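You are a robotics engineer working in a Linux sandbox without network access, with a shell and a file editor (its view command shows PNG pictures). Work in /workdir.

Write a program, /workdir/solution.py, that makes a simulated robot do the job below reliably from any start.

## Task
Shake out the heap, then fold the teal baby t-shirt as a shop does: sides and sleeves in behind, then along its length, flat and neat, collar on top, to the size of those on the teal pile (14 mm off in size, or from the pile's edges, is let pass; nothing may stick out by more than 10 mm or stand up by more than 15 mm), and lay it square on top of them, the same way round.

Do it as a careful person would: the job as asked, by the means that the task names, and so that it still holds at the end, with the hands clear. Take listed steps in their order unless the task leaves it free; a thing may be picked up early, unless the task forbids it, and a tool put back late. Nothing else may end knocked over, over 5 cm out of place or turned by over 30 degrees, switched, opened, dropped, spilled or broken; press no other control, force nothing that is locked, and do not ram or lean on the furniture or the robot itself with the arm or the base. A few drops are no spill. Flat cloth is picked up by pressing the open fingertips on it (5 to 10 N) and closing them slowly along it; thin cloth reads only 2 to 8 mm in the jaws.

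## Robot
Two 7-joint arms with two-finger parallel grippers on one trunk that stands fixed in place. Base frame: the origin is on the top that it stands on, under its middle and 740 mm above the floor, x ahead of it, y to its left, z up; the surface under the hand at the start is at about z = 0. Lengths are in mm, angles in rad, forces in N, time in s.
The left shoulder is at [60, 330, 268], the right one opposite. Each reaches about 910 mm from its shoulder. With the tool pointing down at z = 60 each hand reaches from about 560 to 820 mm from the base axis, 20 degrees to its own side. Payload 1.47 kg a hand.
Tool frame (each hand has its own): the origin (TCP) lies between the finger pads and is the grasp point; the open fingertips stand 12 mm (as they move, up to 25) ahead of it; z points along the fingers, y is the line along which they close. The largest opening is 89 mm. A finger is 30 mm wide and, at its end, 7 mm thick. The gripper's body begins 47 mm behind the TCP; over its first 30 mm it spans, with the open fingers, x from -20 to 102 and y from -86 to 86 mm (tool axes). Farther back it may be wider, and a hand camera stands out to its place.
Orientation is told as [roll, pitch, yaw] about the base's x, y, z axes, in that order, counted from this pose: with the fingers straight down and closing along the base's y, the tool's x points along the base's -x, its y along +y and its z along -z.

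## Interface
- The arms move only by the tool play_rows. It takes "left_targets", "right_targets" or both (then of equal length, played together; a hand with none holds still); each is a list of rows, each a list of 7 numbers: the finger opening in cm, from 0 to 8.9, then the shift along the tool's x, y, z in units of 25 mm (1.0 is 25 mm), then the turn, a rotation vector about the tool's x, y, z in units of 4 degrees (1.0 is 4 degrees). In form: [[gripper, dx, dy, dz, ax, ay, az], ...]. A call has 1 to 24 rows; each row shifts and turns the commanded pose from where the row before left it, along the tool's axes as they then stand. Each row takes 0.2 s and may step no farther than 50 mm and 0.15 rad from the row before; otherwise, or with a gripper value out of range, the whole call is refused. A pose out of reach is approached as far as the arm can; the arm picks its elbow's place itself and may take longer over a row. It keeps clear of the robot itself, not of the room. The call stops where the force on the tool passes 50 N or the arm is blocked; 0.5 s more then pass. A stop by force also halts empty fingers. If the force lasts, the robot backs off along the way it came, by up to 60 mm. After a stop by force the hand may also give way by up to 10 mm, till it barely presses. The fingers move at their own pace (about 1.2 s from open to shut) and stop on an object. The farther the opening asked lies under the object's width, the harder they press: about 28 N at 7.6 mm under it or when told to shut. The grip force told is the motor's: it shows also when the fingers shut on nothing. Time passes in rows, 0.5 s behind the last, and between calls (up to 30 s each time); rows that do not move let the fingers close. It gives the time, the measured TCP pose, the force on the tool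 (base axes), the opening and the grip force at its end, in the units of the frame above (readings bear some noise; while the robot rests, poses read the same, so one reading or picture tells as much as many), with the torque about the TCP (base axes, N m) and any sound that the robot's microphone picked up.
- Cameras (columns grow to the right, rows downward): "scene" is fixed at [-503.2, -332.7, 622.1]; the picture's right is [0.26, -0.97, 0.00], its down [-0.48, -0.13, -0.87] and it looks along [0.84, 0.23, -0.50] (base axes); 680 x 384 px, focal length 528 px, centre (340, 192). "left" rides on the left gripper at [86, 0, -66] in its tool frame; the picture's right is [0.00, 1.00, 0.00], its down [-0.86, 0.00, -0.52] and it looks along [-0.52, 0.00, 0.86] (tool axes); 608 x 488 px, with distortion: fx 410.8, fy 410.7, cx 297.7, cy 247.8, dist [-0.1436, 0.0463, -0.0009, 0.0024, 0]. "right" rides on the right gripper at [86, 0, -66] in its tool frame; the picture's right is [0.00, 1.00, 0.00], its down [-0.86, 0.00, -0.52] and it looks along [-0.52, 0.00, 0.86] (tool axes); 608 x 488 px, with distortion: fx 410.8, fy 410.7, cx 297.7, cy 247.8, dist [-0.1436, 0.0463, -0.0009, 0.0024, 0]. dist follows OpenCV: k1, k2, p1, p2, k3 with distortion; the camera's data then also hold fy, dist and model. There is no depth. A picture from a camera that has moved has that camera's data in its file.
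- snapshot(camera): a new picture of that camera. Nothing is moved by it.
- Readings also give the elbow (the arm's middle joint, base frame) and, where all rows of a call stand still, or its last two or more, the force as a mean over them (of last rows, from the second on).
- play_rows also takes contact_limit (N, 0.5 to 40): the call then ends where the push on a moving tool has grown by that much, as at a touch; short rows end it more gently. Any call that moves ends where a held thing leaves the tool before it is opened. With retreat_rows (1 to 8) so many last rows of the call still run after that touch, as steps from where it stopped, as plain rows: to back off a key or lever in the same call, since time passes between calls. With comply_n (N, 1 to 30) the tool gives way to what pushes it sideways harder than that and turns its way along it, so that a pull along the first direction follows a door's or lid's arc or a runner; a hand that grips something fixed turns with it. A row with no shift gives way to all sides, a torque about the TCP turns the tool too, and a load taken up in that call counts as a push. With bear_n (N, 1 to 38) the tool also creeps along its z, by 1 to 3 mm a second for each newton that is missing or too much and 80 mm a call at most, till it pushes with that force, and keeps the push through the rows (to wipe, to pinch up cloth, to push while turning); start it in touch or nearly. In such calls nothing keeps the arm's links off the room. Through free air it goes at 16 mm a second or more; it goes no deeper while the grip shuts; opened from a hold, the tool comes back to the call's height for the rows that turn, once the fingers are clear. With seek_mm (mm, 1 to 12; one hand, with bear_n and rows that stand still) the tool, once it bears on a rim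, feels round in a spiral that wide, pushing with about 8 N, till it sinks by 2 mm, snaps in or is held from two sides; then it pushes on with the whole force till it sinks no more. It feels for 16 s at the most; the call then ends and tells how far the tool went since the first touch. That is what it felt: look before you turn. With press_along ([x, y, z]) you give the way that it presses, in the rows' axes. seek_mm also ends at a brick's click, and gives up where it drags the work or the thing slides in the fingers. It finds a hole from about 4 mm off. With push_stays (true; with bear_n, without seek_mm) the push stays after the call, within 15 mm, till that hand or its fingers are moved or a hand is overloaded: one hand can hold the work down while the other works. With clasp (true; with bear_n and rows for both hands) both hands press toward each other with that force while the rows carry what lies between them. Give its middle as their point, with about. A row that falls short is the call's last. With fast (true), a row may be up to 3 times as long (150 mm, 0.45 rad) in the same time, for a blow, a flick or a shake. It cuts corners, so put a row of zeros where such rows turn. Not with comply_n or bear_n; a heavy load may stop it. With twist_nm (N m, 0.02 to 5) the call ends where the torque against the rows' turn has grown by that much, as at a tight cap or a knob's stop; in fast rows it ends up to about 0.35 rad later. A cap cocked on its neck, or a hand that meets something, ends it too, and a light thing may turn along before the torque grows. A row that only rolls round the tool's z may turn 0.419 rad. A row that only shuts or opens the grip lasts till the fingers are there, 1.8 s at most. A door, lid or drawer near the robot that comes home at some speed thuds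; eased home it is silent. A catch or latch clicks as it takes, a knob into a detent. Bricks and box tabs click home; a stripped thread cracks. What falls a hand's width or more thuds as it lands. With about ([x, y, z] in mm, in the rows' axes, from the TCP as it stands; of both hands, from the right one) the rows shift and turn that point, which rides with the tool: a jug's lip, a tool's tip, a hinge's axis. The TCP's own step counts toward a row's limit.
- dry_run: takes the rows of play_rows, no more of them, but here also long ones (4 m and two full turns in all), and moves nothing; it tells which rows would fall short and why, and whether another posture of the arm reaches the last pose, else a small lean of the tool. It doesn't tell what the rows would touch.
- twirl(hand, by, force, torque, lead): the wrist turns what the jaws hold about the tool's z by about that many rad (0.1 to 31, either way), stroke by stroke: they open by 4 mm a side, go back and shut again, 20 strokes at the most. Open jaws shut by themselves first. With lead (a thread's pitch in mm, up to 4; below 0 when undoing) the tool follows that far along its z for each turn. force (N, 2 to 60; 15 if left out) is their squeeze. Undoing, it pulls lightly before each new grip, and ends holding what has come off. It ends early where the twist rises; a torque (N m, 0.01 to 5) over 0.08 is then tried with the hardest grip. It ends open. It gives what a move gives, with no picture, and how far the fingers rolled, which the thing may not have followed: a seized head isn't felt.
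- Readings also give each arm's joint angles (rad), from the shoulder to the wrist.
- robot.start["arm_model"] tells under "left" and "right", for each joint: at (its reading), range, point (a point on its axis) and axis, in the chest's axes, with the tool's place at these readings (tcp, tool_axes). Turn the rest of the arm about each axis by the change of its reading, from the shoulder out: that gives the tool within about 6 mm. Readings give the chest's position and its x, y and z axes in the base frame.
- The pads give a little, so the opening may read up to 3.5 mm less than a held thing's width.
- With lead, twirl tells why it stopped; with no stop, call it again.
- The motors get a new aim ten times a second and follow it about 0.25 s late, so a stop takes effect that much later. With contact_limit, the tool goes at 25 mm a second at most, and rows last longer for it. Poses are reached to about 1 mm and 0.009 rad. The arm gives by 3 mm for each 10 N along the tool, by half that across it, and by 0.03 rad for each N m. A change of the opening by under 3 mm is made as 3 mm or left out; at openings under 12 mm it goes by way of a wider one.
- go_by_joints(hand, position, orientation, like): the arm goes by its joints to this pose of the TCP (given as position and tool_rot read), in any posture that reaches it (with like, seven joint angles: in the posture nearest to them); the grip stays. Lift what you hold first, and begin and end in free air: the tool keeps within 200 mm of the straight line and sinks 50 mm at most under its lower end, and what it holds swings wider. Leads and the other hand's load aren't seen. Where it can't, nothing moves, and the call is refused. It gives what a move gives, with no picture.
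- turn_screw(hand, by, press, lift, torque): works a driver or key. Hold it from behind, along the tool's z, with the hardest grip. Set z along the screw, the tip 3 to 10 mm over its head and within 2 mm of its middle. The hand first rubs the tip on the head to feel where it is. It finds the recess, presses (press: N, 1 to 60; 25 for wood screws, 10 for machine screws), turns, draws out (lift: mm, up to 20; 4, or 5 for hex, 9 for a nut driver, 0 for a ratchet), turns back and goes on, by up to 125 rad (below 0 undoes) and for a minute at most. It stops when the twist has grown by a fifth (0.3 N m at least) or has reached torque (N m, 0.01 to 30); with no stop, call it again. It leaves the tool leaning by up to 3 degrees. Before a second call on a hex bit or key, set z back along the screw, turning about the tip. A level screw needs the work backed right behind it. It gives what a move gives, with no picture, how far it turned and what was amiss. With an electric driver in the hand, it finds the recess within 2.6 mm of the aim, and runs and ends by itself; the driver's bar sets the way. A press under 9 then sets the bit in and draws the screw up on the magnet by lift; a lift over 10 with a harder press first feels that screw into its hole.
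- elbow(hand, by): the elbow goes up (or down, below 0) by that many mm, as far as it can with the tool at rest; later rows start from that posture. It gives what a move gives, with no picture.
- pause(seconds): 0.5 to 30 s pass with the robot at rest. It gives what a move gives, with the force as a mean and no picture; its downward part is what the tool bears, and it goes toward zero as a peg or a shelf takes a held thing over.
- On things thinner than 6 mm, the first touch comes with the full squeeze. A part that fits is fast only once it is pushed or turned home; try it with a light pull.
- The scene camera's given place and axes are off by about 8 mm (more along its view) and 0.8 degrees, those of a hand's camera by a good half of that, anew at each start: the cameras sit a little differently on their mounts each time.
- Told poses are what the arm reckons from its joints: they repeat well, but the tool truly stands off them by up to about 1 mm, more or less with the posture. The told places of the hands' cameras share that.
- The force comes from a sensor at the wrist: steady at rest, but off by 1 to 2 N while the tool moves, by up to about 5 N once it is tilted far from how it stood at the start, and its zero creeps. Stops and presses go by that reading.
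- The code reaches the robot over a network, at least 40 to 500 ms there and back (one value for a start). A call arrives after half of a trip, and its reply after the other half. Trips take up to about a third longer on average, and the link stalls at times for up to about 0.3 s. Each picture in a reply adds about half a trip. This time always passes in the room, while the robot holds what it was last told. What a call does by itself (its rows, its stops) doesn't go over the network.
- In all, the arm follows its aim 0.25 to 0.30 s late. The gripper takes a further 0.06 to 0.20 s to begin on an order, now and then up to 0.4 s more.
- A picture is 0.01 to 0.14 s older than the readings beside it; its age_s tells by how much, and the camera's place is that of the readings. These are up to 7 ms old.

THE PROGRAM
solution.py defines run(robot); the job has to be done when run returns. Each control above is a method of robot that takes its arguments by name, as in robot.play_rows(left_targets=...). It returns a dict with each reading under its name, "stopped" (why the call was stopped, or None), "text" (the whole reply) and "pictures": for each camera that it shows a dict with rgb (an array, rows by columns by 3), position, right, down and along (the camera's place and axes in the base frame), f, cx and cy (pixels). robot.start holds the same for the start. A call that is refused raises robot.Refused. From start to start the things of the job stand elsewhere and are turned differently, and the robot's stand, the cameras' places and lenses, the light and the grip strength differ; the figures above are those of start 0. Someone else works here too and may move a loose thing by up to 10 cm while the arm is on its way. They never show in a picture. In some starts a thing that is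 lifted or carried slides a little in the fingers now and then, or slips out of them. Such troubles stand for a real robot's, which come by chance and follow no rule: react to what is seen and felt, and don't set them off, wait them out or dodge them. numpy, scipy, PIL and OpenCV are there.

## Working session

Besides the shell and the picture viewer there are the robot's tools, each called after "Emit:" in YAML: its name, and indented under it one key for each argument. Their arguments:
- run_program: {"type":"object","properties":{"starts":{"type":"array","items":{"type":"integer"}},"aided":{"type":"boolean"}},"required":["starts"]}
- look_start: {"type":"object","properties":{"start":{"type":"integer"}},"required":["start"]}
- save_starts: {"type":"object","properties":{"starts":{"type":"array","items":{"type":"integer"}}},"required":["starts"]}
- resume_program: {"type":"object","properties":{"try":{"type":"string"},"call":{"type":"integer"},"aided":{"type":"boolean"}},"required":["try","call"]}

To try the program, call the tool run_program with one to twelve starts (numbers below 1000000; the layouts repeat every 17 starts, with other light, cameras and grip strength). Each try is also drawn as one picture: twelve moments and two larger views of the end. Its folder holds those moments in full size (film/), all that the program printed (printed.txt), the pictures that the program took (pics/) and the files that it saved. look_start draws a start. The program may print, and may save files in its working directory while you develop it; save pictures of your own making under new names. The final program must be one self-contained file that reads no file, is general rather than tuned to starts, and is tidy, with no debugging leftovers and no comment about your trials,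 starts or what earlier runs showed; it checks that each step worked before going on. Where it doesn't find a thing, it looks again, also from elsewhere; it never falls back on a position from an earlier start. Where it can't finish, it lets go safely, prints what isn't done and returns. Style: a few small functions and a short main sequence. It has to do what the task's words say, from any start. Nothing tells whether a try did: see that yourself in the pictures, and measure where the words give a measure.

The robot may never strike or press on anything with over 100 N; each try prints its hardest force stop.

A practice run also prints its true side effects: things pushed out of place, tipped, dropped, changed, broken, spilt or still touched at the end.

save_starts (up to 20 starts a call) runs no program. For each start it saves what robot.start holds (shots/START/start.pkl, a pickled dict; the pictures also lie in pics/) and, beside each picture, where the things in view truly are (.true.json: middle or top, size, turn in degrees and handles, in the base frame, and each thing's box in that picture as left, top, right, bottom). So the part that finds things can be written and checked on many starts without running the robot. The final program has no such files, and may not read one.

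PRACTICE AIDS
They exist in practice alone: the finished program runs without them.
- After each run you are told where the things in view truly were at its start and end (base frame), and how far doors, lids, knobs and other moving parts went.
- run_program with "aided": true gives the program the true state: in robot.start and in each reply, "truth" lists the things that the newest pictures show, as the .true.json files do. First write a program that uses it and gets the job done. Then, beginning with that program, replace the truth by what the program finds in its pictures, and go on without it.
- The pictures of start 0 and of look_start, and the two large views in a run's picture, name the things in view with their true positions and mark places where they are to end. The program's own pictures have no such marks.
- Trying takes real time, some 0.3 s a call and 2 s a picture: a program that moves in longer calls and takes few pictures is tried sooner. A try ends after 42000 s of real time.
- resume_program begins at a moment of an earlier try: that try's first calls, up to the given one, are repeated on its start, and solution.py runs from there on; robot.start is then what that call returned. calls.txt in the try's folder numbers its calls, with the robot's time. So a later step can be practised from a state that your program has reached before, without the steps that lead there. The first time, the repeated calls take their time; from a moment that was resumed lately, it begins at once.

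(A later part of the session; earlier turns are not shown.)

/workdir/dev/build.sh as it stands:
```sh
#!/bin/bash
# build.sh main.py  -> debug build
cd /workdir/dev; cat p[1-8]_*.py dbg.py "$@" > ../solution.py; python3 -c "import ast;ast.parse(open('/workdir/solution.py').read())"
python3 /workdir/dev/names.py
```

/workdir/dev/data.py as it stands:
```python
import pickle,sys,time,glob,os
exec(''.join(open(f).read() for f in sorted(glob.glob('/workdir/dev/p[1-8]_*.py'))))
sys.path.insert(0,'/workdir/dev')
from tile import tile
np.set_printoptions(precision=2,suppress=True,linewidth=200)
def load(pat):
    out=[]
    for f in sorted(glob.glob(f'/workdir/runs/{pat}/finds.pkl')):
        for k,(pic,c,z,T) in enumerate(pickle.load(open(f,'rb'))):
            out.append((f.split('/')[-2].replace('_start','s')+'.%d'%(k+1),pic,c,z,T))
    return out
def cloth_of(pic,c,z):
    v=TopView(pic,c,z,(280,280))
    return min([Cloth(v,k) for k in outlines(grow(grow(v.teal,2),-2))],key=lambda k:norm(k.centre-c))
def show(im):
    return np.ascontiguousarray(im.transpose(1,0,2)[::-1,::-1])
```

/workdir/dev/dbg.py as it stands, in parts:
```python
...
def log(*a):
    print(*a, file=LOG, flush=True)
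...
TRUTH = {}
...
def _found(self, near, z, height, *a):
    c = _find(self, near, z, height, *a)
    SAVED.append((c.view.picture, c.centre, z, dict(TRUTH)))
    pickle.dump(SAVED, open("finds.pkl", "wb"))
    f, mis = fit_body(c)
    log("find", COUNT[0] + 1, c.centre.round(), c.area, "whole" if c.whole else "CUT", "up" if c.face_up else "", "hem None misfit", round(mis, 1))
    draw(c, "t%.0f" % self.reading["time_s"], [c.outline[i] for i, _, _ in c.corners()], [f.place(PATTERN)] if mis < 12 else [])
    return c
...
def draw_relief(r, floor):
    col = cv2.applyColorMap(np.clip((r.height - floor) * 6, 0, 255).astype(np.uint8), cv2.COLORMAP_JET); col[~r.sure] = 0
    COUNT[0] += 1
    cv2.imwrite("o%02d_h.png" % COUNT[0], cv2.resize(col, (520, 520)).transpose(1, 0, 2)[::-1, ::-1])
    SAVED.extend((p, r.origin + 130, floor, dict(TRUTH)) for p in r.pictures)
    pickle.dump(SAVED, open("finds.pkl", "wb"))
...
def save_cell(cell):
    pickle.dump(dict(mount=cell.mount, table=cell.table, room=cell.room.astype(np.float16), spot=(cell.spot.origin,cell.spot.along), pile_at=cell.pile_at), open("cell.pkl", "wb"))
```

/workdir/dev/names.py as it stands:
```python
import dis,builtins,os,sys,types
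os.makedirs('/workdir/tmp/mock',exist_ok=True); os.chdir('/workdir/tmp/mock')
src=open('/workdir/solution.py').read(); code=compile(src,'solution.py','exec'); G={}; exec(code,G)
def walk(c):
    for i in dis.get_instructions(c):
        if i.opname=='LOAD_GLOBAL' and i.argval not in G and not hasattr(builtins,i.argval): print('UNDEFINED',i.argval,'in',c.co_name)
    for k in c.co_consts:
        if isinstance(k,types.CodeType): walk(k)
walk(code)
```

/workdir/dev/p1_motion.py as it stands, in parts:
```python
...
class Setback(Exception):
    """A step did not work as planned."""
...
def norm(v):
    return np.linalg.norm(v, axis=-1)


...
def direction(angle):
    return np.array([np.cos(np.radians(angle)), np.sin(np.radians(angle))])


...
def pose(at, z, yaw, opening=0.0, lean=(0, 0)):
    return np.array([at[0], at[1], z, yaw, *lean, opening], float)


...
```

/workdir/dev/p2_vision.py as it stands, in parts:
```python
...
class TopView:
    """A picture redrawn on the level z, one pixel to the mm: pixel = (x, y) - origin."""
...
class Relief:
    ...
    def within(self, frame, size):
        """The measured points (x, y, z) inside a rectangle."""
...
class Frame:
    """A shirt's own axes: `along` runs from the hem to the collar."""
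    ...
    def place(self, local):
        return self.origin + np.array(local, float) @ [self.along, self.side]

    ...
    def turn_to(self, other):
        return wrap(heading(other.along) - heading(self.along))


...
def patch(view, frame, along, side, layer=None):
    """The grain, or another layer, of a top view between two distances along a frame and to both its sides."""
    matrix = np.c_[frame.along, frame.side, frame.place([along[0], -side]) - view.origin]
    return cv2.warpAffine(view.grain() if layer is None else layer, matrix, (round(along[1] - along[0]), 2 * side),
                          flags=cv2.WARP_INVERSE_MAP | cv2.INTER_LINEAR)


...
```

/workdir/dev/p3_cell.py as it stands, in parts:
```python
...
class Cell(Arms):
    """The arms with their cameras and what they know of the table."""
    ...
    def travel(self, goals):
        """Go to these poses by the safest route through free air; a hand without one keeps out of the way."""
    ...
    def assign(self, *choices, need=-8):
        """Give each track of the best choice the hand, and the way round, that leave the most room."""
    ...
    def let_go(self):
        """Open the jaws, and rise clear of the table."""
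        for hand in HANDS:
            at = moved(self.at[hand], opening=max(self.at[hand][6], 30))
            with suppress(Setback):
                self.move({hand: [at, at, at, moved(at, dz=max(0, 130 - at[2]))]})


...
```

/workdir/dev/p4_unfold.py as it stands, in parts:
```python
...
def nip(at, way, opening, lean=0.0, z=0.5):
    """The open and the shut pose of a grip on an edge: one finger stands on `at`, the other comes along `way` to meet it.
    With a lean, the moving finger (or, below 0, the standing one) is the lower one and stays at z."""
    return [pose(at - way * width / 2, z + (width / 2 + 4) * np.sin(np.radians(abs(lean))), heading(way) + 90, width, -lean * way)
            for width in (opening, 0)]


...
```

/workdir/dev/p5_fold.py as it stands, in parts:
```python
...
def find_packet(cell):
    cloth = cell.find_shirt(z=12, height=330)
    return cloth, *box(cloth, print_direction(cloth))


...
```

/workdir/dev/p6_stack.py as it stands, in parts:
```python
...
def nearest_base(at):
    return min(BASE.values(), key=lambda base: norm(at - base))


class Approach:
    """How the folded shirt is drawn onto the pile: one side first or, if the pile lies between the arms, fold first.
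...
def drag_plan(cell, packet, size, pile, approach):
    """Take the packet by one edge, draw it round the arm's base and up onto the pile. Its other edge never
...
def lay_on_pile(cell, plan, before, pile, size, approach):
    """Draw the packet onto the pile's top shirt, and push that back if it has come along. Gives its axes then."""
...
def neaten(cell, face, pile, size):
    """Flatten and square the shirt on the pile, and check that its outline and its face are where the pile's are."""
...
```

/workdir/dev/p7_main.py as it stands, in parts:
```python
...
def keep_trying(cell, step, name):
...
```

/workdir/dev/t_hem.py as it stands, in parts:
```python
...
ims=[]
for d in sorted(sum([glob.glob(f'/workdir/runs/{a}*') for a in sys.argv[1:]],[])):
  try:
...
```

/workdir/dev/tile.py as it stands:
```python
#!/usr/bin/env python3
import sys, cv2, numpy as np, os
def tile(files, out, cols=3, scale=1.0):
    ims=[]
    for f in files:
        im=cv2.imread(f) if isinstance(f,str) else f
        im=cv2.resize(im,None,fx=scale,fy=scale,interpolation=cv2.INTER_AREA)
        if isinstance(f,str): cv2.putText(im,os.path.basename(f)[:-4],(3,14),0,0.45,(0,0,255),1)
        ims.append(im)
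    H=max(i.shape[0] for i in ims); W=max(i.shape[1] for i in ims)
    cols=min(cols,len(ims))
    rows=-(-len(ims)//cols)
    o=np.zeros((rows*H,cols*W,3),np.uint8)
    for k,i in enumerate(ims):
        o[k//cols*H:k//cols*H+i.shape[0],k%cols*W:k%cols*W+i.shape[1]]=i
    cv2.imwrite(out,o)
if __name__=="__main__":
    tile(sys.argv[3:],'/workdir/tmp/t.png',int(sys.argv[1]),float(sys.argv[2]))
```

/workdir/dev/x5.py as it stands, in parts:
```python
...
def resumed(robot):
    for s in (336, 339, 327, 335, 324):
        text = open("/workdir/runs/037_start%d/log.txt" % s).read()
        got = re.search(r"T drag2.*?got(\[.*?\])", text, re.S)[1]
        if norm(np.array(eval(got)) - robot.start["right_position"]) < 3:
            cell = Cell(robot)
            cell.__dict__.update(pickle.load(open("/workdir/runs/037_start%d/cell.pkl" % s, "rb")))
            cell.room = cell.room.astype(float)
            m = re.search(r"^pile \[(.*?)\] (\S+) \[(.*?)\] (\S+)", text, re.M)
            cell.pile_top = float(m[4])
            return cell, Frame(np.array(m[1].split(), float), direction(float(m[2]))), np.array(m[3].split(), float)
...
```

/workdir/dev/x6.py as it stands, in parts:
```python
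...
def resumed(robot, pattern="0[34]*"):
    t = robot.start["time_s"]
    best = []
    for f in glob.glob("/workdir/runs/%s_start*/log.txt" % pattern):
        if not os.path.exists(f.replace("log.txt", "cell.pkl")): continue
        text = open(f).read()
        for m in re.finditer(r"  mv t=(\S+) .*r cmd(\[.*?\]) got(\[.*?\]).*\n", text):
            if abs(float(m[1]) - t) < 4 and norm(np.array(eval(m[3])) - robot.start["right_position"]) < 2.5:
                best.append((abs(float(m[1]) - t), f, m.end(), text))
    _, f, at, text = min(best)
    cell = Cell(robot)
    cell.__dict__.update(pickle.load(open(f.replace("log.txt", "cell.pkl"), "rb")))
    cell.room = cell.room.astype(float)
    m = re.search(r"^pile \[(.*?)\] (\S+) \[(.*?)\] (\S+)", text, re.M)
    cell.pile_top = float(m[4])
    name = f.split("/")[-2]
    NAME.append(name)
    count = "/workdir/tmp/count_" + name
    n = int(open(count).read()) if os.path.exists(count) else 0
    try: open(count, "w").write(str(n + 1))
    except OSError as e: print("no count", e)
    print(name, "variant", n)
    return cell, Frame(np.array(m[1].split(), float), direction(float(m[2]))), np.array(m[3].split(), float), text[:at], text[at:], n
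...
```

```bash
cd /workdir; awk '/^staged/,/RELIEF/' runs/057_start410/log.txt | cut -c1-260; sed -n 245,262p runs/057_start410/calls.txt | cut -c1-200; sed -n 222,236p runs/057_start427/calls.txt | cut -c1-200
```

```text
staged [1. 2.] bee 143.0
collar 0.8
  assign least 7 {'right': [197.0, -155.0, 8.0, 280.0]}
  mv t=474.5 real=1631 l cmd[260, 460, 328, 180, 0, 0, 89] got[260, 460, 340] yaw180 w88.8 F[-1, 0, 0] r cmd[218, -132, 245, 180, -20, 0, 89] got[214, -131, 257] yaw180 w88.8 F[0, 0, 0] 
  mv swing right [197, -155, 245, 280, -16, 7, 44] dt3.5 J[1.3, -1.0, -0.0, 2.7, -0.3, 1.4, -0.4] 
  mv t=480.0 real=1634 l cmd[260, 460, 328, 180, 0, 0, 89] got[260, 460, 340] yaw180 w88.8 F[-1, 0, 0] r cmd[197, -155, 113, 280, -16, 7, 44] got[191, -151, 136] yaw-81 w43.7 F[0, 0, 0] 
  mv t=483.9 real=1650 r cmd[218, -151, 3, 280, -16, 7, 0] got[213, -145, 30] yaw-81 w5.5 F[-3, -2, 12] 
T drag0 [[352, -91, 11], [343, -175, 9], [275, -131, 15], [257, -98, 15]] [340, -114, 6] 0.29 top 37.0
T   piles [([52, -175, 30], 11), ([60, -163, 10], 9)]
  mv t=487.3 real=1693 r cmd[108, -164, 124, 281, -12, -2, 0] got[104, -165, 147] yaw-78 w4.1 F[0, 0, -1] 
T drag1 [[164, -77, 11], [184, -162, 10], [142, -135, 59], [119, -108, 74]] [156, -120, 6] 0.18 top 145.0
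T   piles [([52, -175, 30], 11), ([60, -163, 10], 9)]
  mv t=489.3 real=1718 r cmd[35, -179, 126, 281, -20, -4, 0] got[28, -180, 150] yaw-79 w4.1 F[1, 0, -1] 
   truth [[133, -85, 38], [145, -176, 47], [83, -150, 72], [58, -122, 83]] [125, -132, 45] 0.23 top 147.0 corners [[-6, -118, 125], [33, -246, 112], [160, -218, 34], [114, -58, 22]]
PILE SHIFT [-0.  2.] 1 0.78
  mv t=491.7 real=1751 r cmd[-21, -190, 50, 281, -34, -7, 0] got[-34, -192, 71] yaw-79 w4.1 F[1, 0, 0] 
T drag2 [[120, -90, 50], [130, -180, 49], [53, -157, 53], [25, -128, 53]] [104, -140, 46] 0.3 top 86.0
T   piles [([52, -175, 30], 11), ([60, -163, 10], 9)]
  mv t=494.5 real=1783 r cmd[-80, -202, 150, 281, -34, -7, 26] got[-93, -204, 172] yaw-79 w25.9 F[0, 0, -1] 
  mv t=496.8 real=1785 l cmd[260, 460, 328, 180, 0, 0, 89] got[260, 460, 340] yaw180 w88.8 F[-1, 0, 0] r cmd[-80, -202, 245, 281, -34, -7, 26] got[-94, -204, 266] yaw-79 w25.9 F[0, 0, -1] 
  mv swing right [30, -131, 245, 180, -24, 0, 89] dt2.7 J[2.1, -0.8, 0.0, 2.6, -0.3, 1.6, 2.2] 
  mv t=501.0 real=1788 l cmd[260, 460, 328, 180, 0, 0, 89] got[260, 460, 340] yaw180 w88.8 F[-1, 0, 0] r cmd[30, -131, 245, 180, -24, 0, 89] got[24, -131, 256] yaw180 w88.8 F[0, 0, 0] 
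   truth [[120, -90, 50], [130, -180, 49], [54, -157, 54], [25, -127, 54]] [104, -139, 46] 0.3 top 80.0 corners [[-54, -118, 53], [-12, -255, 51], [148, -221, 45], [110, -61, 30]]
  mv t=503.8 real=1791 l cmd[260, 460, 328, 180, 0, 0, 89] got[260, 460, 340] yaw180 w88.8 F[-1, 0, 0] r cmd[36, -198, 245, 150, -21, 12, 89] got[32, -195, 256] yaw150 w88.8 F[0, -1, -1] 
   truth [[120, -90, 50], [130, -180, 49], [54, -157, 54], [25, -127, 54]] [104, -139, 46] 0.3 top 80.0 corners [[-54, -118, 53], [-12, -255, 51], [148, -221, 45], [110, -61, 30]]
RELIEF [12. 24. 34. 42.] [ 47. -44.] true 40.0
245 543.8 s play_rows
246 546.6 s play_rows
247 547.9 s play_rows
248 549.3 s play_rows
249 555.0 s go_by_joints
250 556.5 s play_rows
251 557.7 s pause
252 557.9 s snapshot
253 559.3 s play_rows
254 560.5 s pause
255 560.7 s snapshot
256 568.7 s play_rows
257 572.0 s play_rows
258 573.7 s play_rows
259 575.2 s play_rows
260 577.2 s play_rows
261 578.5 s play_rows
262 581.2 s go_by_joints
222 527.3 s snapshot
223 529.4 s play_rows
224 530.8 s pause
225 531.1 s snapshot
226 539.0 s play_rows
227 542.7 s play_rows
228 544.0 s play_rows
229 545.6 s play_rows
230 547.7 s play_rows
231 549.1 s play_rows
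232 552.0 s go_by_joints
233 556.5 s go_by_joints
234 558.1 s play_rows
235 558.4 s snapshot
236 558.9 s snapshot
```

```bash
cd /workdir; awk '$2>468 && $2<486' runs/057_start410/calls.txt; echo; awk '$2>449 && $2<470' runs/057_start427/calls.txt; echo; ls runs/057_start393/*.png | head -20; awk '$2>400 && $2<424' runs/057_start393/calls.txt; grep -n "^pile " runs/057_start*/log.txt; python3 dev/tile.py 3 1.0 $(ls runs/057_start410/pics/*.png | awk -F/ '{n=substr($NF,1,3)+0; if (n>=38 && n<=46) print}'); ls runs/057_start410/pics/*.png | wc -l
```

```text
206 469.9 s go_by_joints
207 471.6 s play_rows
208 472.8 s pause
209 472.9 s snapshot
210 474.5 s play_rows
211 478.0 s go_by_joints
212 480.0 s play_rows
213 483.9 s play_rows
214 484.1 s snapshot

184 450.5 s go_by_joints
185 451.6 s play_rows
186 452.9 s pause
187 453.2 s snapshot
188 455.0 s play_rows
189 458.0 s go_by_joints
190 459.3 s play_rows
191 463.4 s play_rows
192 466.1 s play_rows
193 468.9 s play_rows
194 469.3 s snapshot

runs/057_start393/film.png
runs/057_start393/o01_t126.png
runs/057_start393/o02_t136.png
runs/057_start393/o03_t146.png
runs/057_start393/o04_t178.png
runs/057_start393/o05_t212.png
runs/057_start393/o06_t247.png
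runs/057_start393/o07_t284.png
runs/057_start393/o08_t309.png
runs/057_start393/o09_t341.png
runs/057_start393/o10_t373.png
runs/057_start393/o11_t384.png
runs/057_start393/o12_t411.png
runs/057_start393/o13_t474.png
runs/057_start393/o14_t514.png
runs/057_start393/o15_t524.png
runs/057_start393/o16_t566.png
runs/057_start393/o17_t601.png
runs/057_start393/o18_t634.png
runs/057_start393/o19_t665.png
179 404.1 s play_rows
180 406.0 s play_rows
181 407.1 s play_rows
182 408.4 s play_rows
183 410.5 s go_by_joints
184 411.4 s play_rows
185 412.6 s pause
186 412.7 s snapshot
187 414.2 s play_rows
188 417.1 s go_by_joints
189 418.2 s play_rows
190 422.1 s play_rows
runs/057_start393/log.txt:54:pile [  51. -174.] 11 [177. 164.] 39.5
runs/057_start393/log.txt:237:pile [  52. -174.] 11 [177. 163.] 39.5
runs/057_start410/log.txt:54:pile [  51. -176.] 11 [179. 165.] 36.5
runs/057_start410/log.txt:318:pile [  51. -176.] 11 [179. 165.] 36.5
runs/057_start427/log.txt:55:pile [  52. -175.] 11 [177. 164.] 38.0
runs/057_start444/log.txt:55:pile [  51. -176.] 11 [177. 163.] 38.0
runs/057_start444/log.txt:149:pile [  51. -176.] 11 [177. 162.] 38.0
65
```

View /workdir/tmp/t.png

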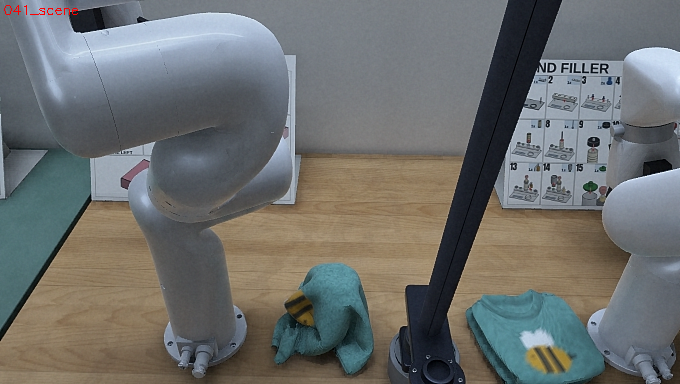

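```bash
cd /workdir; python3 dev/tile.py 3 1.0 $(ls runs/057_start410/pics/*.png | awk -F/ '{n=substr($NF,1,3)+0; if (n>=209 && n<=232) print}')
```

```text
(no output)
```

View /workdir/tmp/t.png

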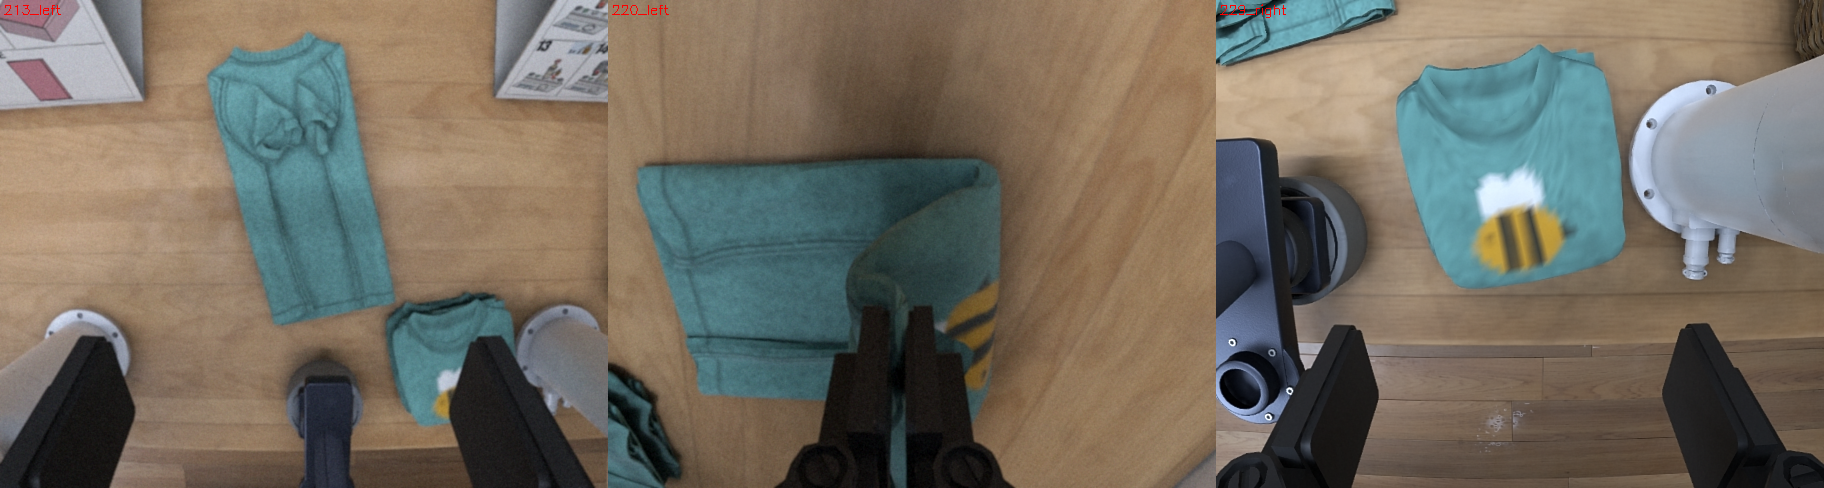

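```bash
cd /workdir; python3 dev/tile.py 3 1.0 $(ls runs/057_start410/pics/*.png | awk -F/ '{n=substr($NF,1,3)+0; if (n>=250 && n<=280) print}')
```

```text
(no output)
```

View /workdir/tmp/t.png

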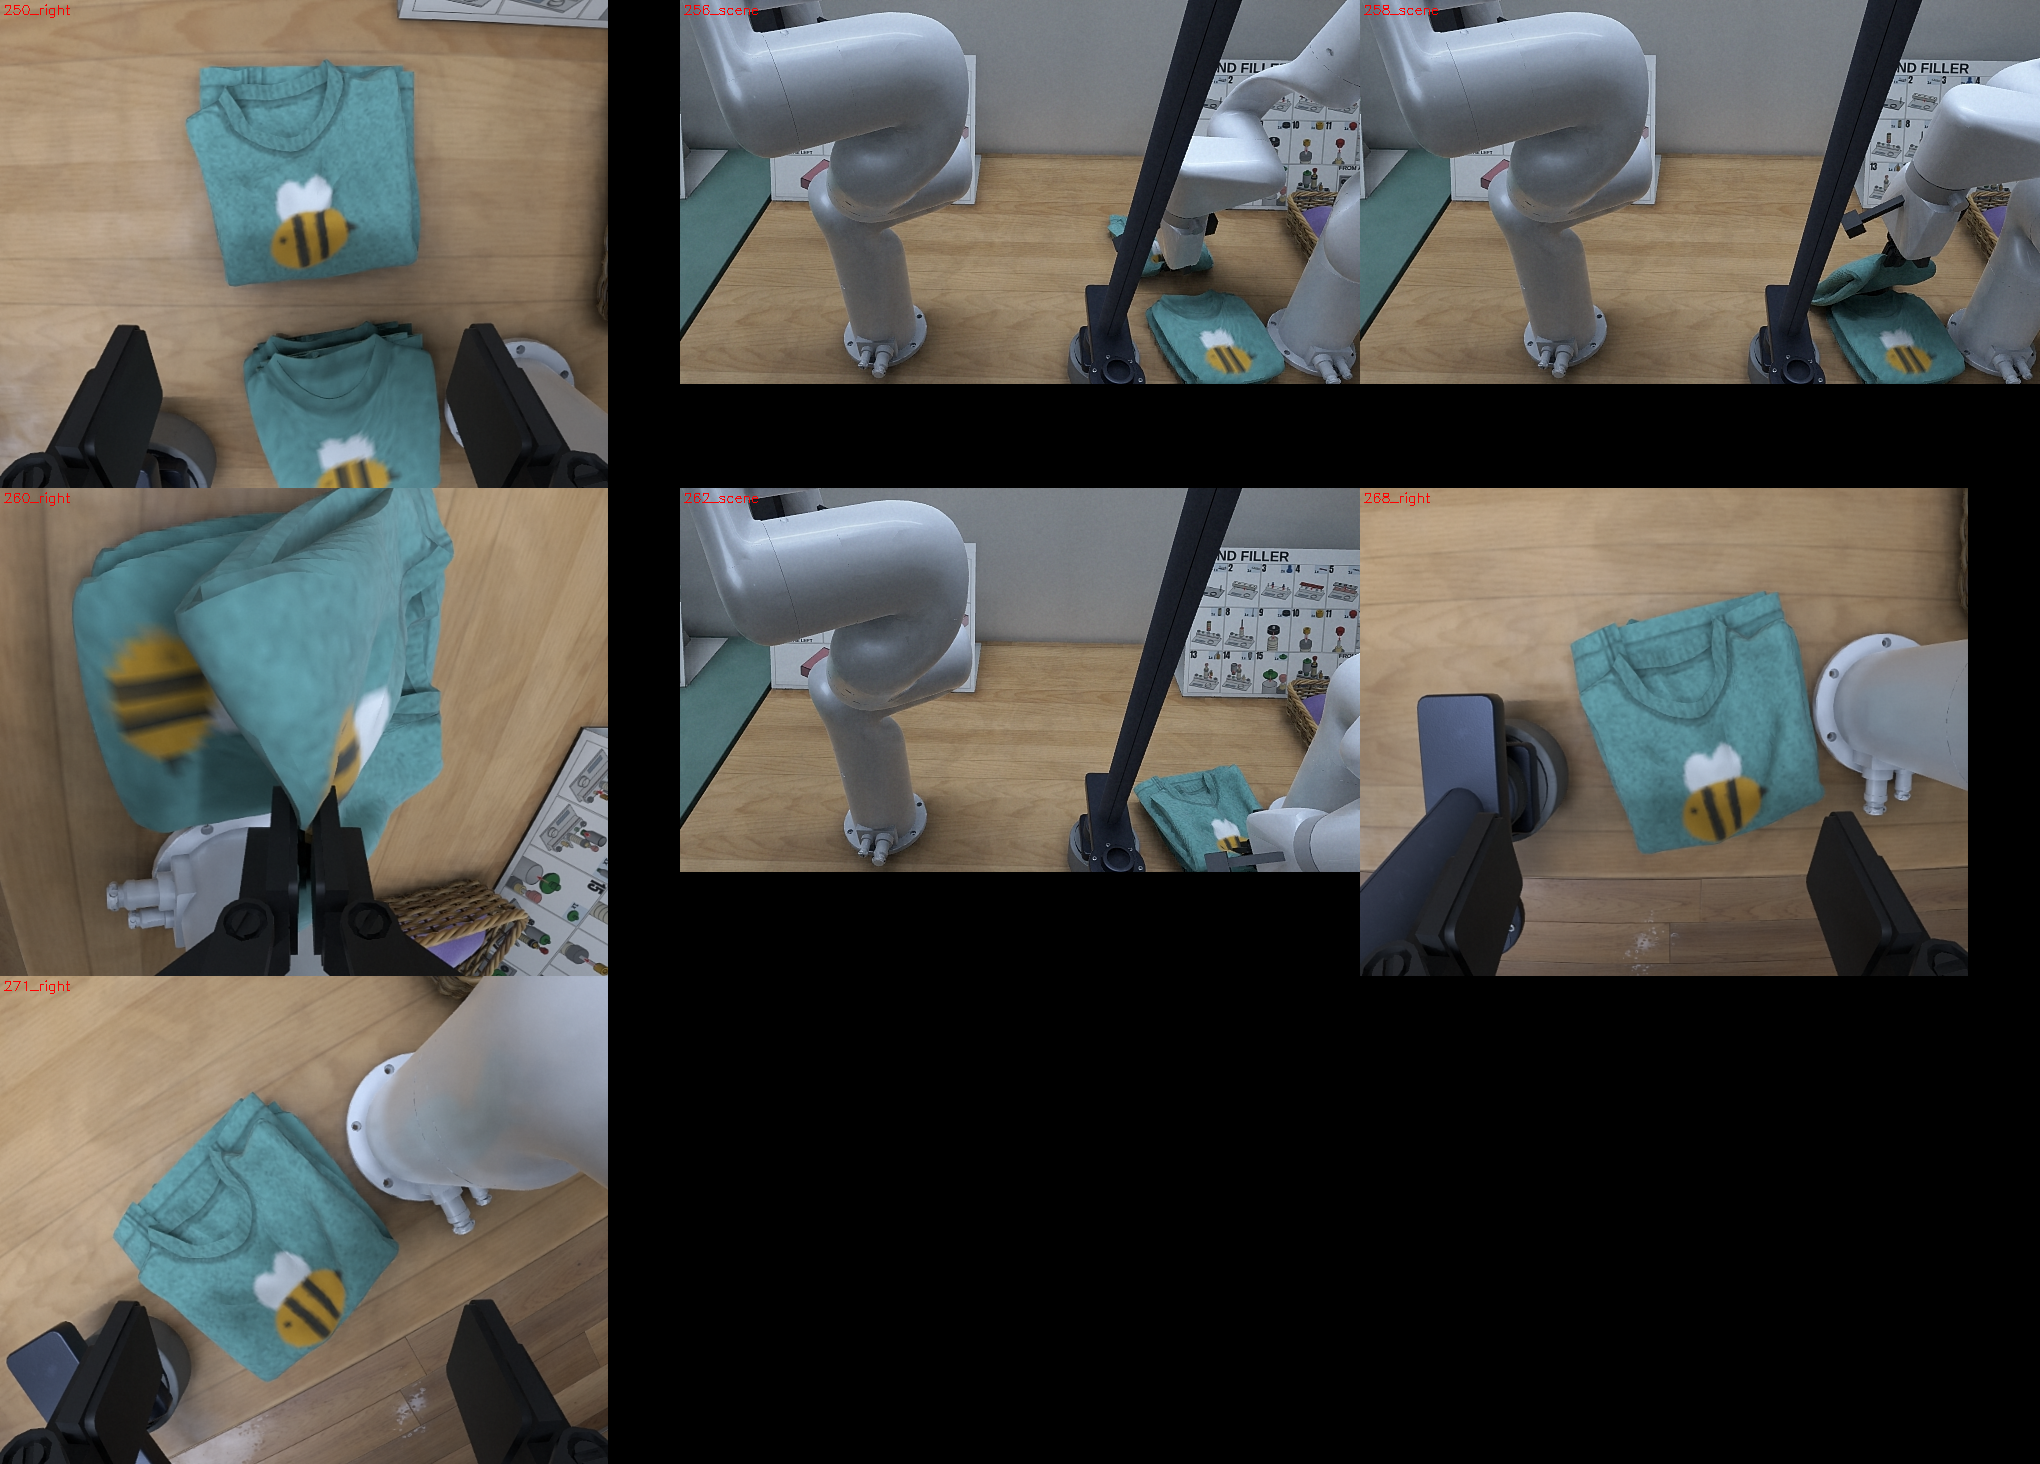

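```bash
cd /workdir; grep -n "^basket" runs/057_start4{10,27}/log.txt runs/057_start393/log.txt; cat > dev/x7.py <<'E'
def check_time(c, spare=0): pass
UNTIL = 1e9
import re, glob, os
def resumed(robot):
    t = robot.start["time_s"]
    name = min({472.9: "057_start410", 453.2: "057_start427", 412.7: "057_start393"}.items(), key=lambda k: abs(k[0] - t))[1]
    d = "/workdir/runs/" + name + "/"
    text = open(d + "log.txt").read()
    cell = Cell(robot)
    cell.__dict__.update(pickle.load(open(d + "cell.pkl", "rb")))
    cell.room = cell.room.astype(float)
    cell.spot = Frame(*cell.spot)
    cell.wall = cell.map_origin[0] + np.flatnonzero((cell.room > 30).any(0)).max() + 40
    m = re.search(r"^pile \[(.*?)\] (\S+) \[(.*?)\] (\S+)", text, re.M)
    cell.pile_top = float(m[4])
    b = re.search(r"^basket \[(.*?)\] (\S+)", text, re.M)
    cell.basket_home = Frame(np.array(b[1].split(), float), direction(float(b[2])))
    cell.basket_at = np.array([250., -480])
    count = "/workdir/tmp/count_" + name
    n = int(open(count).read()) if os.path.exists(count) else 0
    open(count, "w").write(str(n + 1))
    print(name, "variant", n)
    pile = Frame(np.array(m[1].split(), float), direction(float(m[2])))
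    F = pickle.load(open(d + "finds.pkl", "rb"))
    before = [f[0] for f in F if norm(f[1] - pile.origin) < 30 and f[2] == cell.pile_top - 20][0]
    return cell, pile, np.array(m[3].split(), float), before, n
def test_plan(cell, packet, size, pile, V):
    front, held, base = packet.turned(180), size[0] / 2 - V.get("bite", 34), nearest_base(pile.origin)
    away = 6 * np.sign(front.side @ (packet.origin - base)) * front.side
    track = [p + [0, 0, 1, 0, *away, 0] for p in nip(front.place([held, 0]), -front.along, V.get("bite", 34) + 10, 14)]
    yaw, turn, way = track[0][3], packet.turn_to(pile), -pile.along
    ramp = [pose(pile.origin + (held + by) * way, cell.pile_top + z, yaw + turn, 0, lean * way) for by, z, lean in V["ramp"]]
    start = front.place([held + V.get("first", 20), 0])
    for share in np.linspace(0, 0.875, 8):
        turned = turn * np.clip(2 * share - 0.8, 0, 1)
        track.append(pose(start + share * (ramp[0][:2] - start), np.interp(share, (0, 0.45), (35, ramp[0][2] - 9)), yaw + turned, 0, V["ramp"][0][2] * front.turned(turned).along))
    return cell.assign([track + ramp])
def run(robot):
    cell, pile, size, before, n = resumed(robot)
    V = VARIANTS[n % len(VARIANTS)]
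    print(V)
    approach = Approach(cell, pile)
    cell.shirt_at = approach.stage.origin
    cloth, packet, s = find_packet(cell)
    face = patch(TopView(cloth.view.picture, packet.origin, 22), packet, (-65, 65), 65)
    try:
        plan = test_plan(cell, packet, s, pile, V) if "ramp" in V else drag_plan(cell, packet, s, pile, approach)
        pile = lay_on_pile(cell, plan, before, pile, size, approach)
        if V.get("after"): V["after"](cell, pile, size)
        if V.get("quick", True):
            relief = cell.relief(pile.origin, cell.pile_top)
            points = relief.within(pile, size - 12) - [0, 0, cell.pile_top]
            log("RELIEF", np.percentile(points[:, 2], [10, 50, 90, 99.5]).round(), "true", TRUTH.get("top_z", 0) - 40)
            draw_relief(relief, cell.pile_top)
            global pat_flat, tuck_in
            pat_flat = lambda *a: 0
            def tuck_in(*a): raise Setback("tuck")
        neaten(cell, face, pile, size)
        print("OK")
    except Setback as e:
        print(e)
        cell.let_go()
    if V.get("back"):
        keep_trying(cell, put_basket_back, "basket")
        cell.travel({})
    print("".join(l[:200] + "\n" * (len(l) > 200) for l in open("log.txt") if re.match("RELIEF|ON PILE|PILE SH|JUDGE|TUCK|basket|  REF|  SETB", l)))
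VARIANTS = [
    dict(ramp=((-116, 50, 25), (-71, 50, 30), (-41, 48, 35), (-15, 35, 35), (9, 14, 35)), first=8, quick=False, back=True),
    dict(ramp=((-116, 87, 12), (-71, 90, 14), (-45, 90, 20), (-16, 59, 28), (10, 14, 35))),
    dict(ramp=((-116, 65, 30), (-71, 65, 35), (-45, 55, 35), (-20, 20, 35), (9, 14, 35)), first=8, bite=50),
]
E
dev/build.sh x7.py; rm -f tmp/count_057*
```

```text
runs/057_start410/log.txt:13:basket [413. -99.] 1 0.64
runs/057_start410/log.txt:16:basket [ 413. -102.] 0 0.61
runs/057_start410/log.txt:31:basket [ 249. -480.] -1 0.66
runs/057_start427/log.txt:13:basket [415. -98.] 1 0.64
runs/057_start427/log.txt:16:basket [ 415. -101.] -1 0.64
runs/057_start427/log.txt:32:basket [ 250. -480.] -1 0.64
runs/057_start393/log.txt:13:basket [414. -96.] 1 0.63
runs/057_start393/log.txt:16:basket [414. -99.] 0 0.61
runs/057_start393/log.txt:31:basket [ 251. -480.] -1 0.61
```

Emit:
resume_program:
  try: "057_start427"
  call: 187
  aided: true

```text
start 427: the program ran to its end; ended at 1384 s after 413 calls; force stops 0; side effects: none; picture: runs/058_start427/film.png
truly, at the start (base frame, mm): teal baby t-shirt middle [83.0, 144.0, 32.0], its own corners (two of the hem, then the upper outer ends) [[36.0, 108.0, 2.0], [69.0, 121.0, 2.0], [165.0, 93.0, 5.0], [47.0, 217.0, 6.0]], the middle of its top edge [167.0, 189.0, 8.0], 23% lying open; box leaflet middle [487.0, 430.0, 133.0], turned -90.0 degrees; small wicker basket middle [413.0, -100.0, 35.0], turned -90.0 degrees; purple washcloth middle [419.0, -109.0, 28.0], its own corners [[429.0, -101.0, 11.0], [513.0, -73.0, 19.0], [518.0, -52.0, 27.0], [309.0, -48.0, 27.0]], 25% lying open
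truly, at the end (base frame, mm): teal baby t-shirt middle [49.0, -159.0, 50.0], its own corners (two of the hem, then the upper outer ends) [[127.0, -96.0, 51.0], [146.0, -174.0, 50.0], [69.0, -143.0, 51.0], [28.0, -103.0, 48.0]], the middle of its top edge [120.0, -141.0, 46.0], 30% lying open; filler leaflet middle [487.0, -420.0, 133.0], turned -90.0 degrees; box leaflet middle [493.0, 434.0, 133.0], turned -89.0 degrees
truly, parts that move: pink gift box back wall turns from 90 (shut) to 0 (open) degrees: -0 at the start, -0 to -0 on the way, -0 at the end
057_start427 variant 0
{'ramp': ((-116, 50, 25), (-71, 50, 30), (-41, 48, 35), (-15, 35, 35), (9, 14, 35)), 'first': 8, 'quick': False, 'back': True}
the shirt does not lie flat on the pile
Done: basket.
PILE SHIFT [ 1. -0.] 0 0.57
RELIEF [12. 24. 32. 33.] [-31. -41.] true 34.0
RELIEF [14. 26. 32. 34.] [-38.  60.] true 32.0
RELIEF [12. 22. 28. 33.] [  5. -63.] true 32.0
RELIEF [12. 22. 28. 33.] [  3. -65.] true 29.0
RELIEF [12. 22. 28. 33.] [  1. -64.] true 29.0
RELIEF [12. 22. 28. 33.] [  0. -67.] true 29.0
RELIEF [12. 22. 28. 34.] [  2. -67.] true 30.0
ON PILE [3. 4.] 6 0.81 beyond [11. 17. -2. -7.] hem 13
JUDGE corners [[-86, 78], [-70, -66], [100, -60], [87, 99]] own [[87, 56], [92, -21], [19, 26], [-12, 70]] neck [71. 25.] top 30.0 pile [52, -175, 30] 11
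TUCK [35. 82.]
RELIEF [12. 22. 28. 36.] [  1. -62.] true 29.0
RELIEF [12. 22. 28. 36.] [ -2. -63.] true 29.0
RELIEF [12. 24. 28. 39.] [ -0. -63.] true 31.0
RELIEF [12. 24. 30. 40.] [  2. -62.] true 31.0
RELIEF [12. 24. 28. 39.] [  2. -63.] true 30.0
RELIEF [10. 22. 28. 36.] [ -1. -63.] true 30.0
RELIEF [12. 22. 28. 38.] [ -0. -63.] true 30.0
ON PILE [5. 4.] 4 0.79 beyond [11. 17. -3. -8.] hem 11
JUDGE corners [[-84, 80], [-69, -64], [100, -58], [86, 100]] own [[88, 59], [92, -20], [20, 27], [-11, 71]] neck [73. 23.] top 30.0 pile [52, -175, 30] 11
TUCK [39. 82.]
RELIEF [10. 22. 27. 39.] [ -8. -60.] true 29.0
RELIEF [10. 22. 28. 43.] [-44. -49.] true 30.0
RELIEF [10. 22. 28. 45.] [ -2. -61.] true 29.0
RELIEF [10. 22. 27. 42.] [ -3. -61.] true 29.0
RELIEF [10. 21. 27. 42.] [ -4. -60.] true 28.0
RELIEF [10. 22. 28. 44.] [ -1. -60.] true 28.0
RELIEF [10. 22. 28. 44.] [ -3. -61.] true 29.0
ON PILE [6. 6.] 4 0.8 beyond [11. 19. -5. -7.] hem 10
JUDGE corners [[-83, 83], [-70, -61], [100, -56], [86, 100]] own [[89, 62], [92, -17], [21, 29], [-10, 74]] neck [74. 23.] top 29.0 pile [52, -175, 30] 11
TUCK [41. 82.]
RELIEF [10. 22. 28. 44.] [ -3. -61.] true 28.0
RELIEF [10. 22. 27. 44.] [ -6. -60.] true 29.0
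RELIEF [12. 22. 28. 46.] [ -5. -60.] true 29.0
RELIEF [12. 22. 28. 45.] [ -1. -60.] true 29.0
RELIEF [12. 22. 28. 46.] [ -3. -59.] true 29.0
RELIEF [10. 22. 28. 45.] [ -0. -60.] true 31.0
RELIEF [10. 24. 28. 46.] [  2. -58.] true 29.0
ON PILE [6. 4.] 2 0.79 beyond [11. 19. -5. -7.] hem 10
JUDGE corners [[-81, 84], [-69, -61], [100, -55], [87, 100]] own [[89, 63], [92, -17], [23, 28], [-10, 75]] neck [73. 20.] top 29.0 pile [52, -175, 30] 11
basket [ 250. -480.] -1 0.65
basket [414. -99.] -1 0.66
```

```bash
cd /workdir; ls runs/058_start427/ | head -50 | tr '\n' ' '; python3 dev/tile.py 4 0.9 runs/058_start427/o01* runs/058_start427/o02* runs/058_start427/o08* runs/058_start427/o10* runs/058_start427/o35* runs/058_start427/o37* $(ls runs/058_start427/pics/*right.png | sed -n '3p;4p')
```

```text
calls.txt film film.png finds.pkl log.txt o01_t455.png o02_h.png o03_h.png o04_h.png o05_h.png o06_h.png o07_h.png o08_h.png o09_t674.png o10_judge.png o11_h.png o12_h.png o13_h.png o14_h.png o15_h.png o16_h.png o17_h.png o18_t895.png o19_judge.png o20_h.png o21_h.png o22_h.png o23_h.png o24_h.png o25_h.png o26_h.png o27_t1113.png o28_judge.png o29_h.png o30_h.png o31_h.png o32_h.png o33_h.png o34_h.png o35_h.png o36_t1333.png o37_judge.png pics printed.txt s_basket1362.png solution.py 
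```

View /workdir/tmp/t.png

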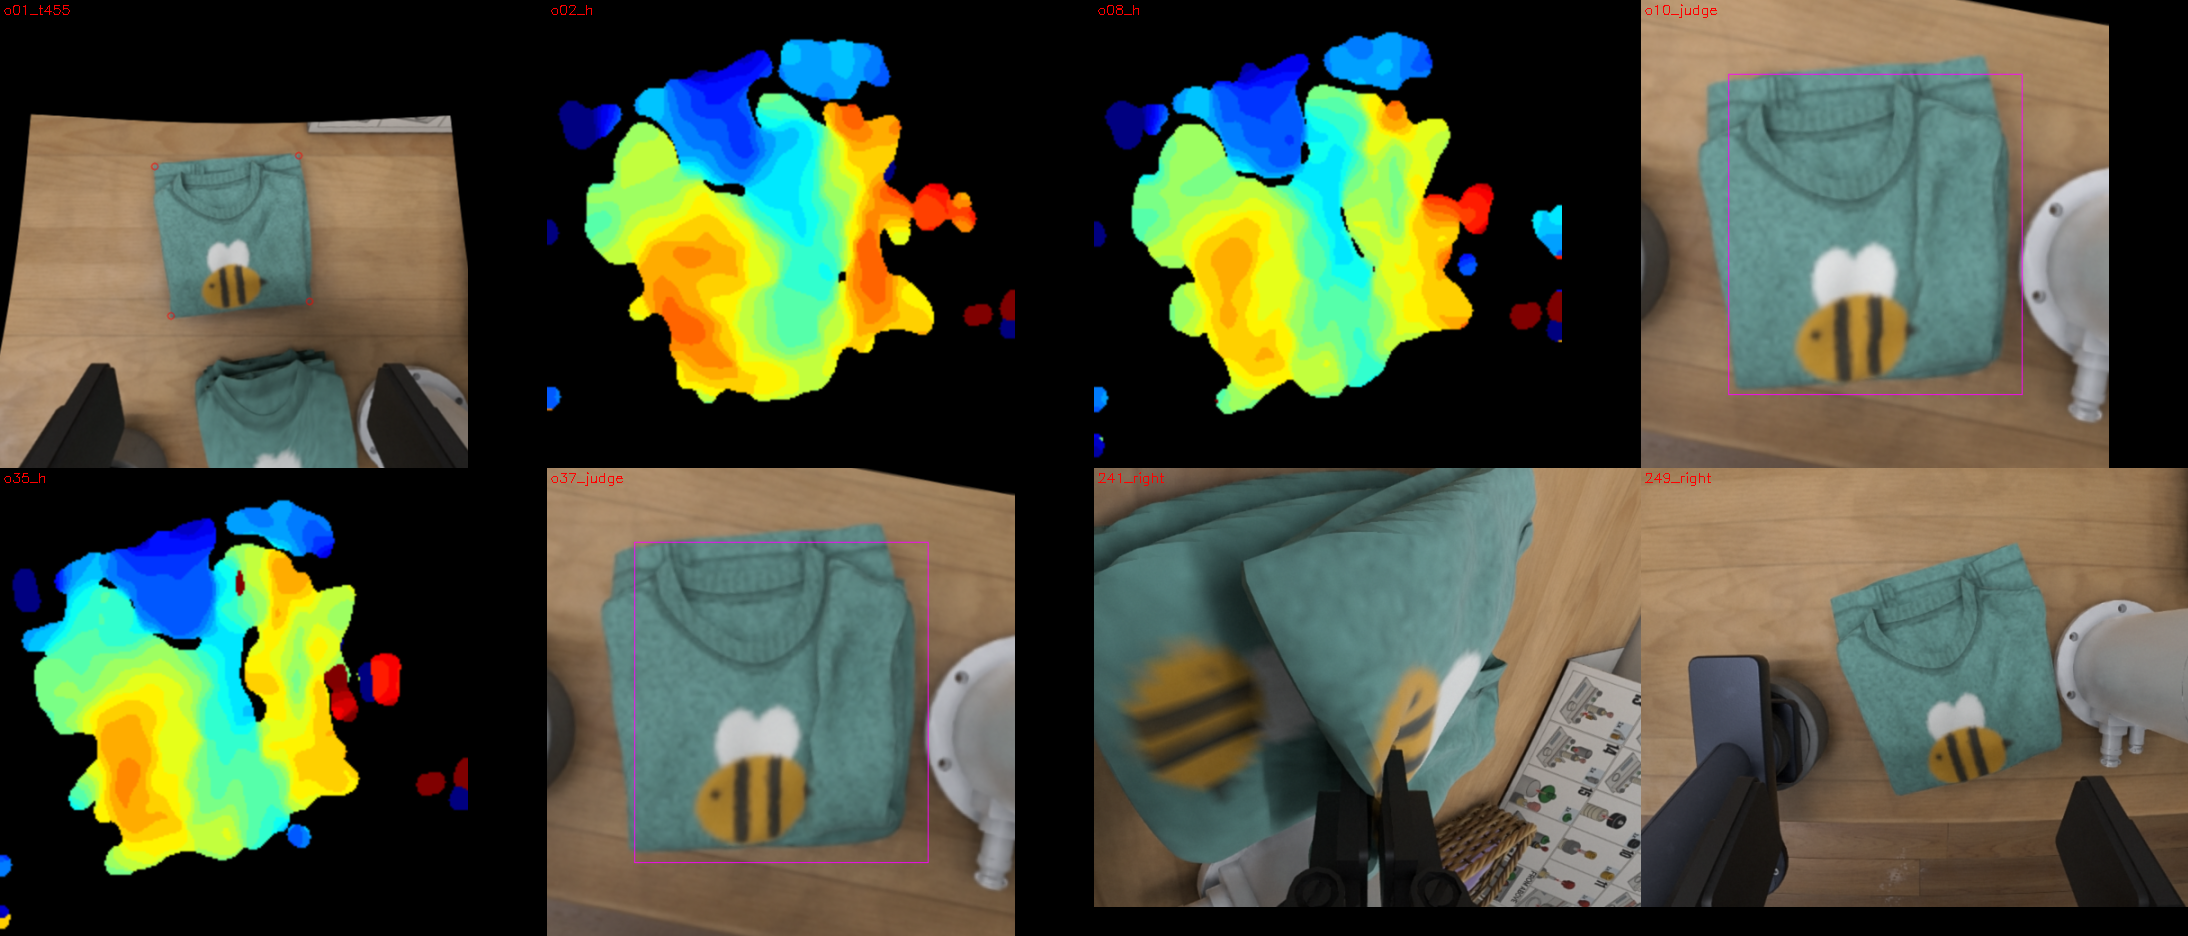

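```bash
cd /workdir
for f in runs/057_start410 runs/057_start427; do awk '/^packet/{p=$0} /^   truth/{t=$0} /^staged/{print p; print t; print} /^T drag/{print} /^RELIEF/{print t; exit}' $f/log.txt | cut -c1-200; done; awk '/^   truth/{t=$0; if(!n++)print} /^T drag/{print} /^RELIEF/{print t; exit}' runs/058_start427/log.txt | cut -c1-200; ls runs/05[3-8]*/finds.pkl runs/042*/finds.pkl | wc -l; cat dev/t_rel2.py | head -40
```

```text
packet [ 273. -141.] 10 [180. 166.]
   truth [[351, -93, 11], [342, -176, 9], [274, -132, 15], [255, -99, 15]] [339, -115, 6] 0.31 top 35.0 corners [[181, -74, 9], [196, -223, 13], [350, -223, 3], [351, -56, 12]]
staged [1. 2.] bee 143.0
T drag0 [[352, -91, 11], [343, -175, 9], [275, -131, 15], [257, -98, 15]] [340, -114, 6] 0.29 top 37.0
T drag1 [[164, -77, 11], [184, -162, 10], [142, -135, 59], [119, -108, 74]] [156, -120, 6] 0.18 top 145.0
T drag2 [[120, -90, 50], [130, -180, 49], [53, -157, 53], [25, -128, 53]] [104, -140, 46] 0.3 top 86.0
   truth [[120, -90, 50], [130, -180, 49], [54, -157, 54], [25, -127, 54]] [104, -139, 46] 0.3 top 80.0 corners [[-54, -118, 53], [-12, -255, 51], [148, -221, 45], [110, -61, 30]]
packet [ 275. -127.] 7 [173. 167.]
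   truth [[353, -82, 10], [353, -158, 12], [281, -107, 13], [255, -67, 10]] [343, -106, 7] 0.3 top 32.0 corners [[184, -57, 22], [198, -207, 15], [364, -199, 4], [353, -34, 5]]
staged [-5.  3.] bee 143.0
T drag0 [[358, -77, 10], [359, -153, 12], [289, -102, 12], [261, -62, 10]] [347, -100, 7] 0.29 top 33.0
T drag1 [[175, -96, 11], [192, -174, 12], [146, -130, 54], [106, -102, 65]] [168, -128, 6] 0.18 top 145.0
T drag2 [[115, -111, 53], [134, -183, 53], [50, -152, 53], [14, -118, 50]] [102, -141, 51] 0.31 top 78.0
   truth [[115, -110, 53], [134, -183, 52], [50, -152, 53], [14, -118, 50]] [102, -141, 51] 0.31 top 72.0 corners [[-61, -126, 50], [-17, -260, 57], [150, -220, 52], [105, -66, 40]]
   truth [[353, -82, 10], [353, -158, 12], [281, -107, 13], [255, -67, 10]] [343, -106, 7] 0.3 top 32.0 corners [[184, -57, 22], [198, -207, 15], [364, -199, 4], [353, -34, 5]]
T drag0 [[355, -80, 10], [355, -156, 12], [285, -105, 13], [258, -65, 10]] [346, -104, 7] 0.28 top 33.0
T drag1 [[213, -102, 10], [221, -177, 12], [158, -133, 27], [128, -96, 41]] [206, -128, 7] 0.24 top 109.0
T drag2 [[127, -105, 52], [144, -178, 51], [62, -146, 51], [28, -109, 49]] [115, -135, 46] 0.3 top 79.0
   truth [[127, -105, 52], [145, -178, 51], [63, -145, 51], [28, -109, 49]] [115, -134, 46] 0.31 top 74.0 corners [[-48, -117, 52], [-5, -254, 57], [161, -214, 52], [118, -61, 34]]
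26
exec(open('/workdir/dev/data.py').read())
def rel(pictures,centre,floor,mode):
    levels, scores = floor + np.arange(-9, 63, 1.5), []
    for z in levels:
        views = [TopView(p, centre, z, (130, 130)) for p in pictures]
        if mode==0: first, second = (view.grain(3) * grow(view.seen, -8) for view in views)
        else: first, second = (np.gradient(view.grain(3),axis=0) * grow(view.seen, -8) for view in views)
        both, *own = (cv2.GaussianBlur(a, (0, 0), 4) for a in (first * second, first ** 2, second ** 2))
        scores.append(both / np.sqrt(own[0] * own[1] + 1e-12))
    return levels[np.argmax(scores, 0)], opened(np.max(scores, 0) > (0.65,0.6,0.5)[mode], 5)
ims=[]
for s in (5,3,8,9,10,12):
    D=[d for d in load(f'034_start{s}') if 33<d[3]<41]
    a,b=D[0],D[1]
    print(s,[ (round(d[1].get('age_s',0),2), d[1]['position'].round(1).tolist()) for d in D[-4:]] if s==5 else '')
    for mode in (0,1,2):
        h,sure=rel([a[1],b[1]],a[2],a[3],mode)
        col=cv2.applyColorMap(np.clip((h-a[3])*6,0,255).astype(np.uint8),cv2.COLORMAP_JET); col[~sure]=0; ims.append(show(col))
tile(ims,'/workdir/tmp/t.png',9,0.8)
```

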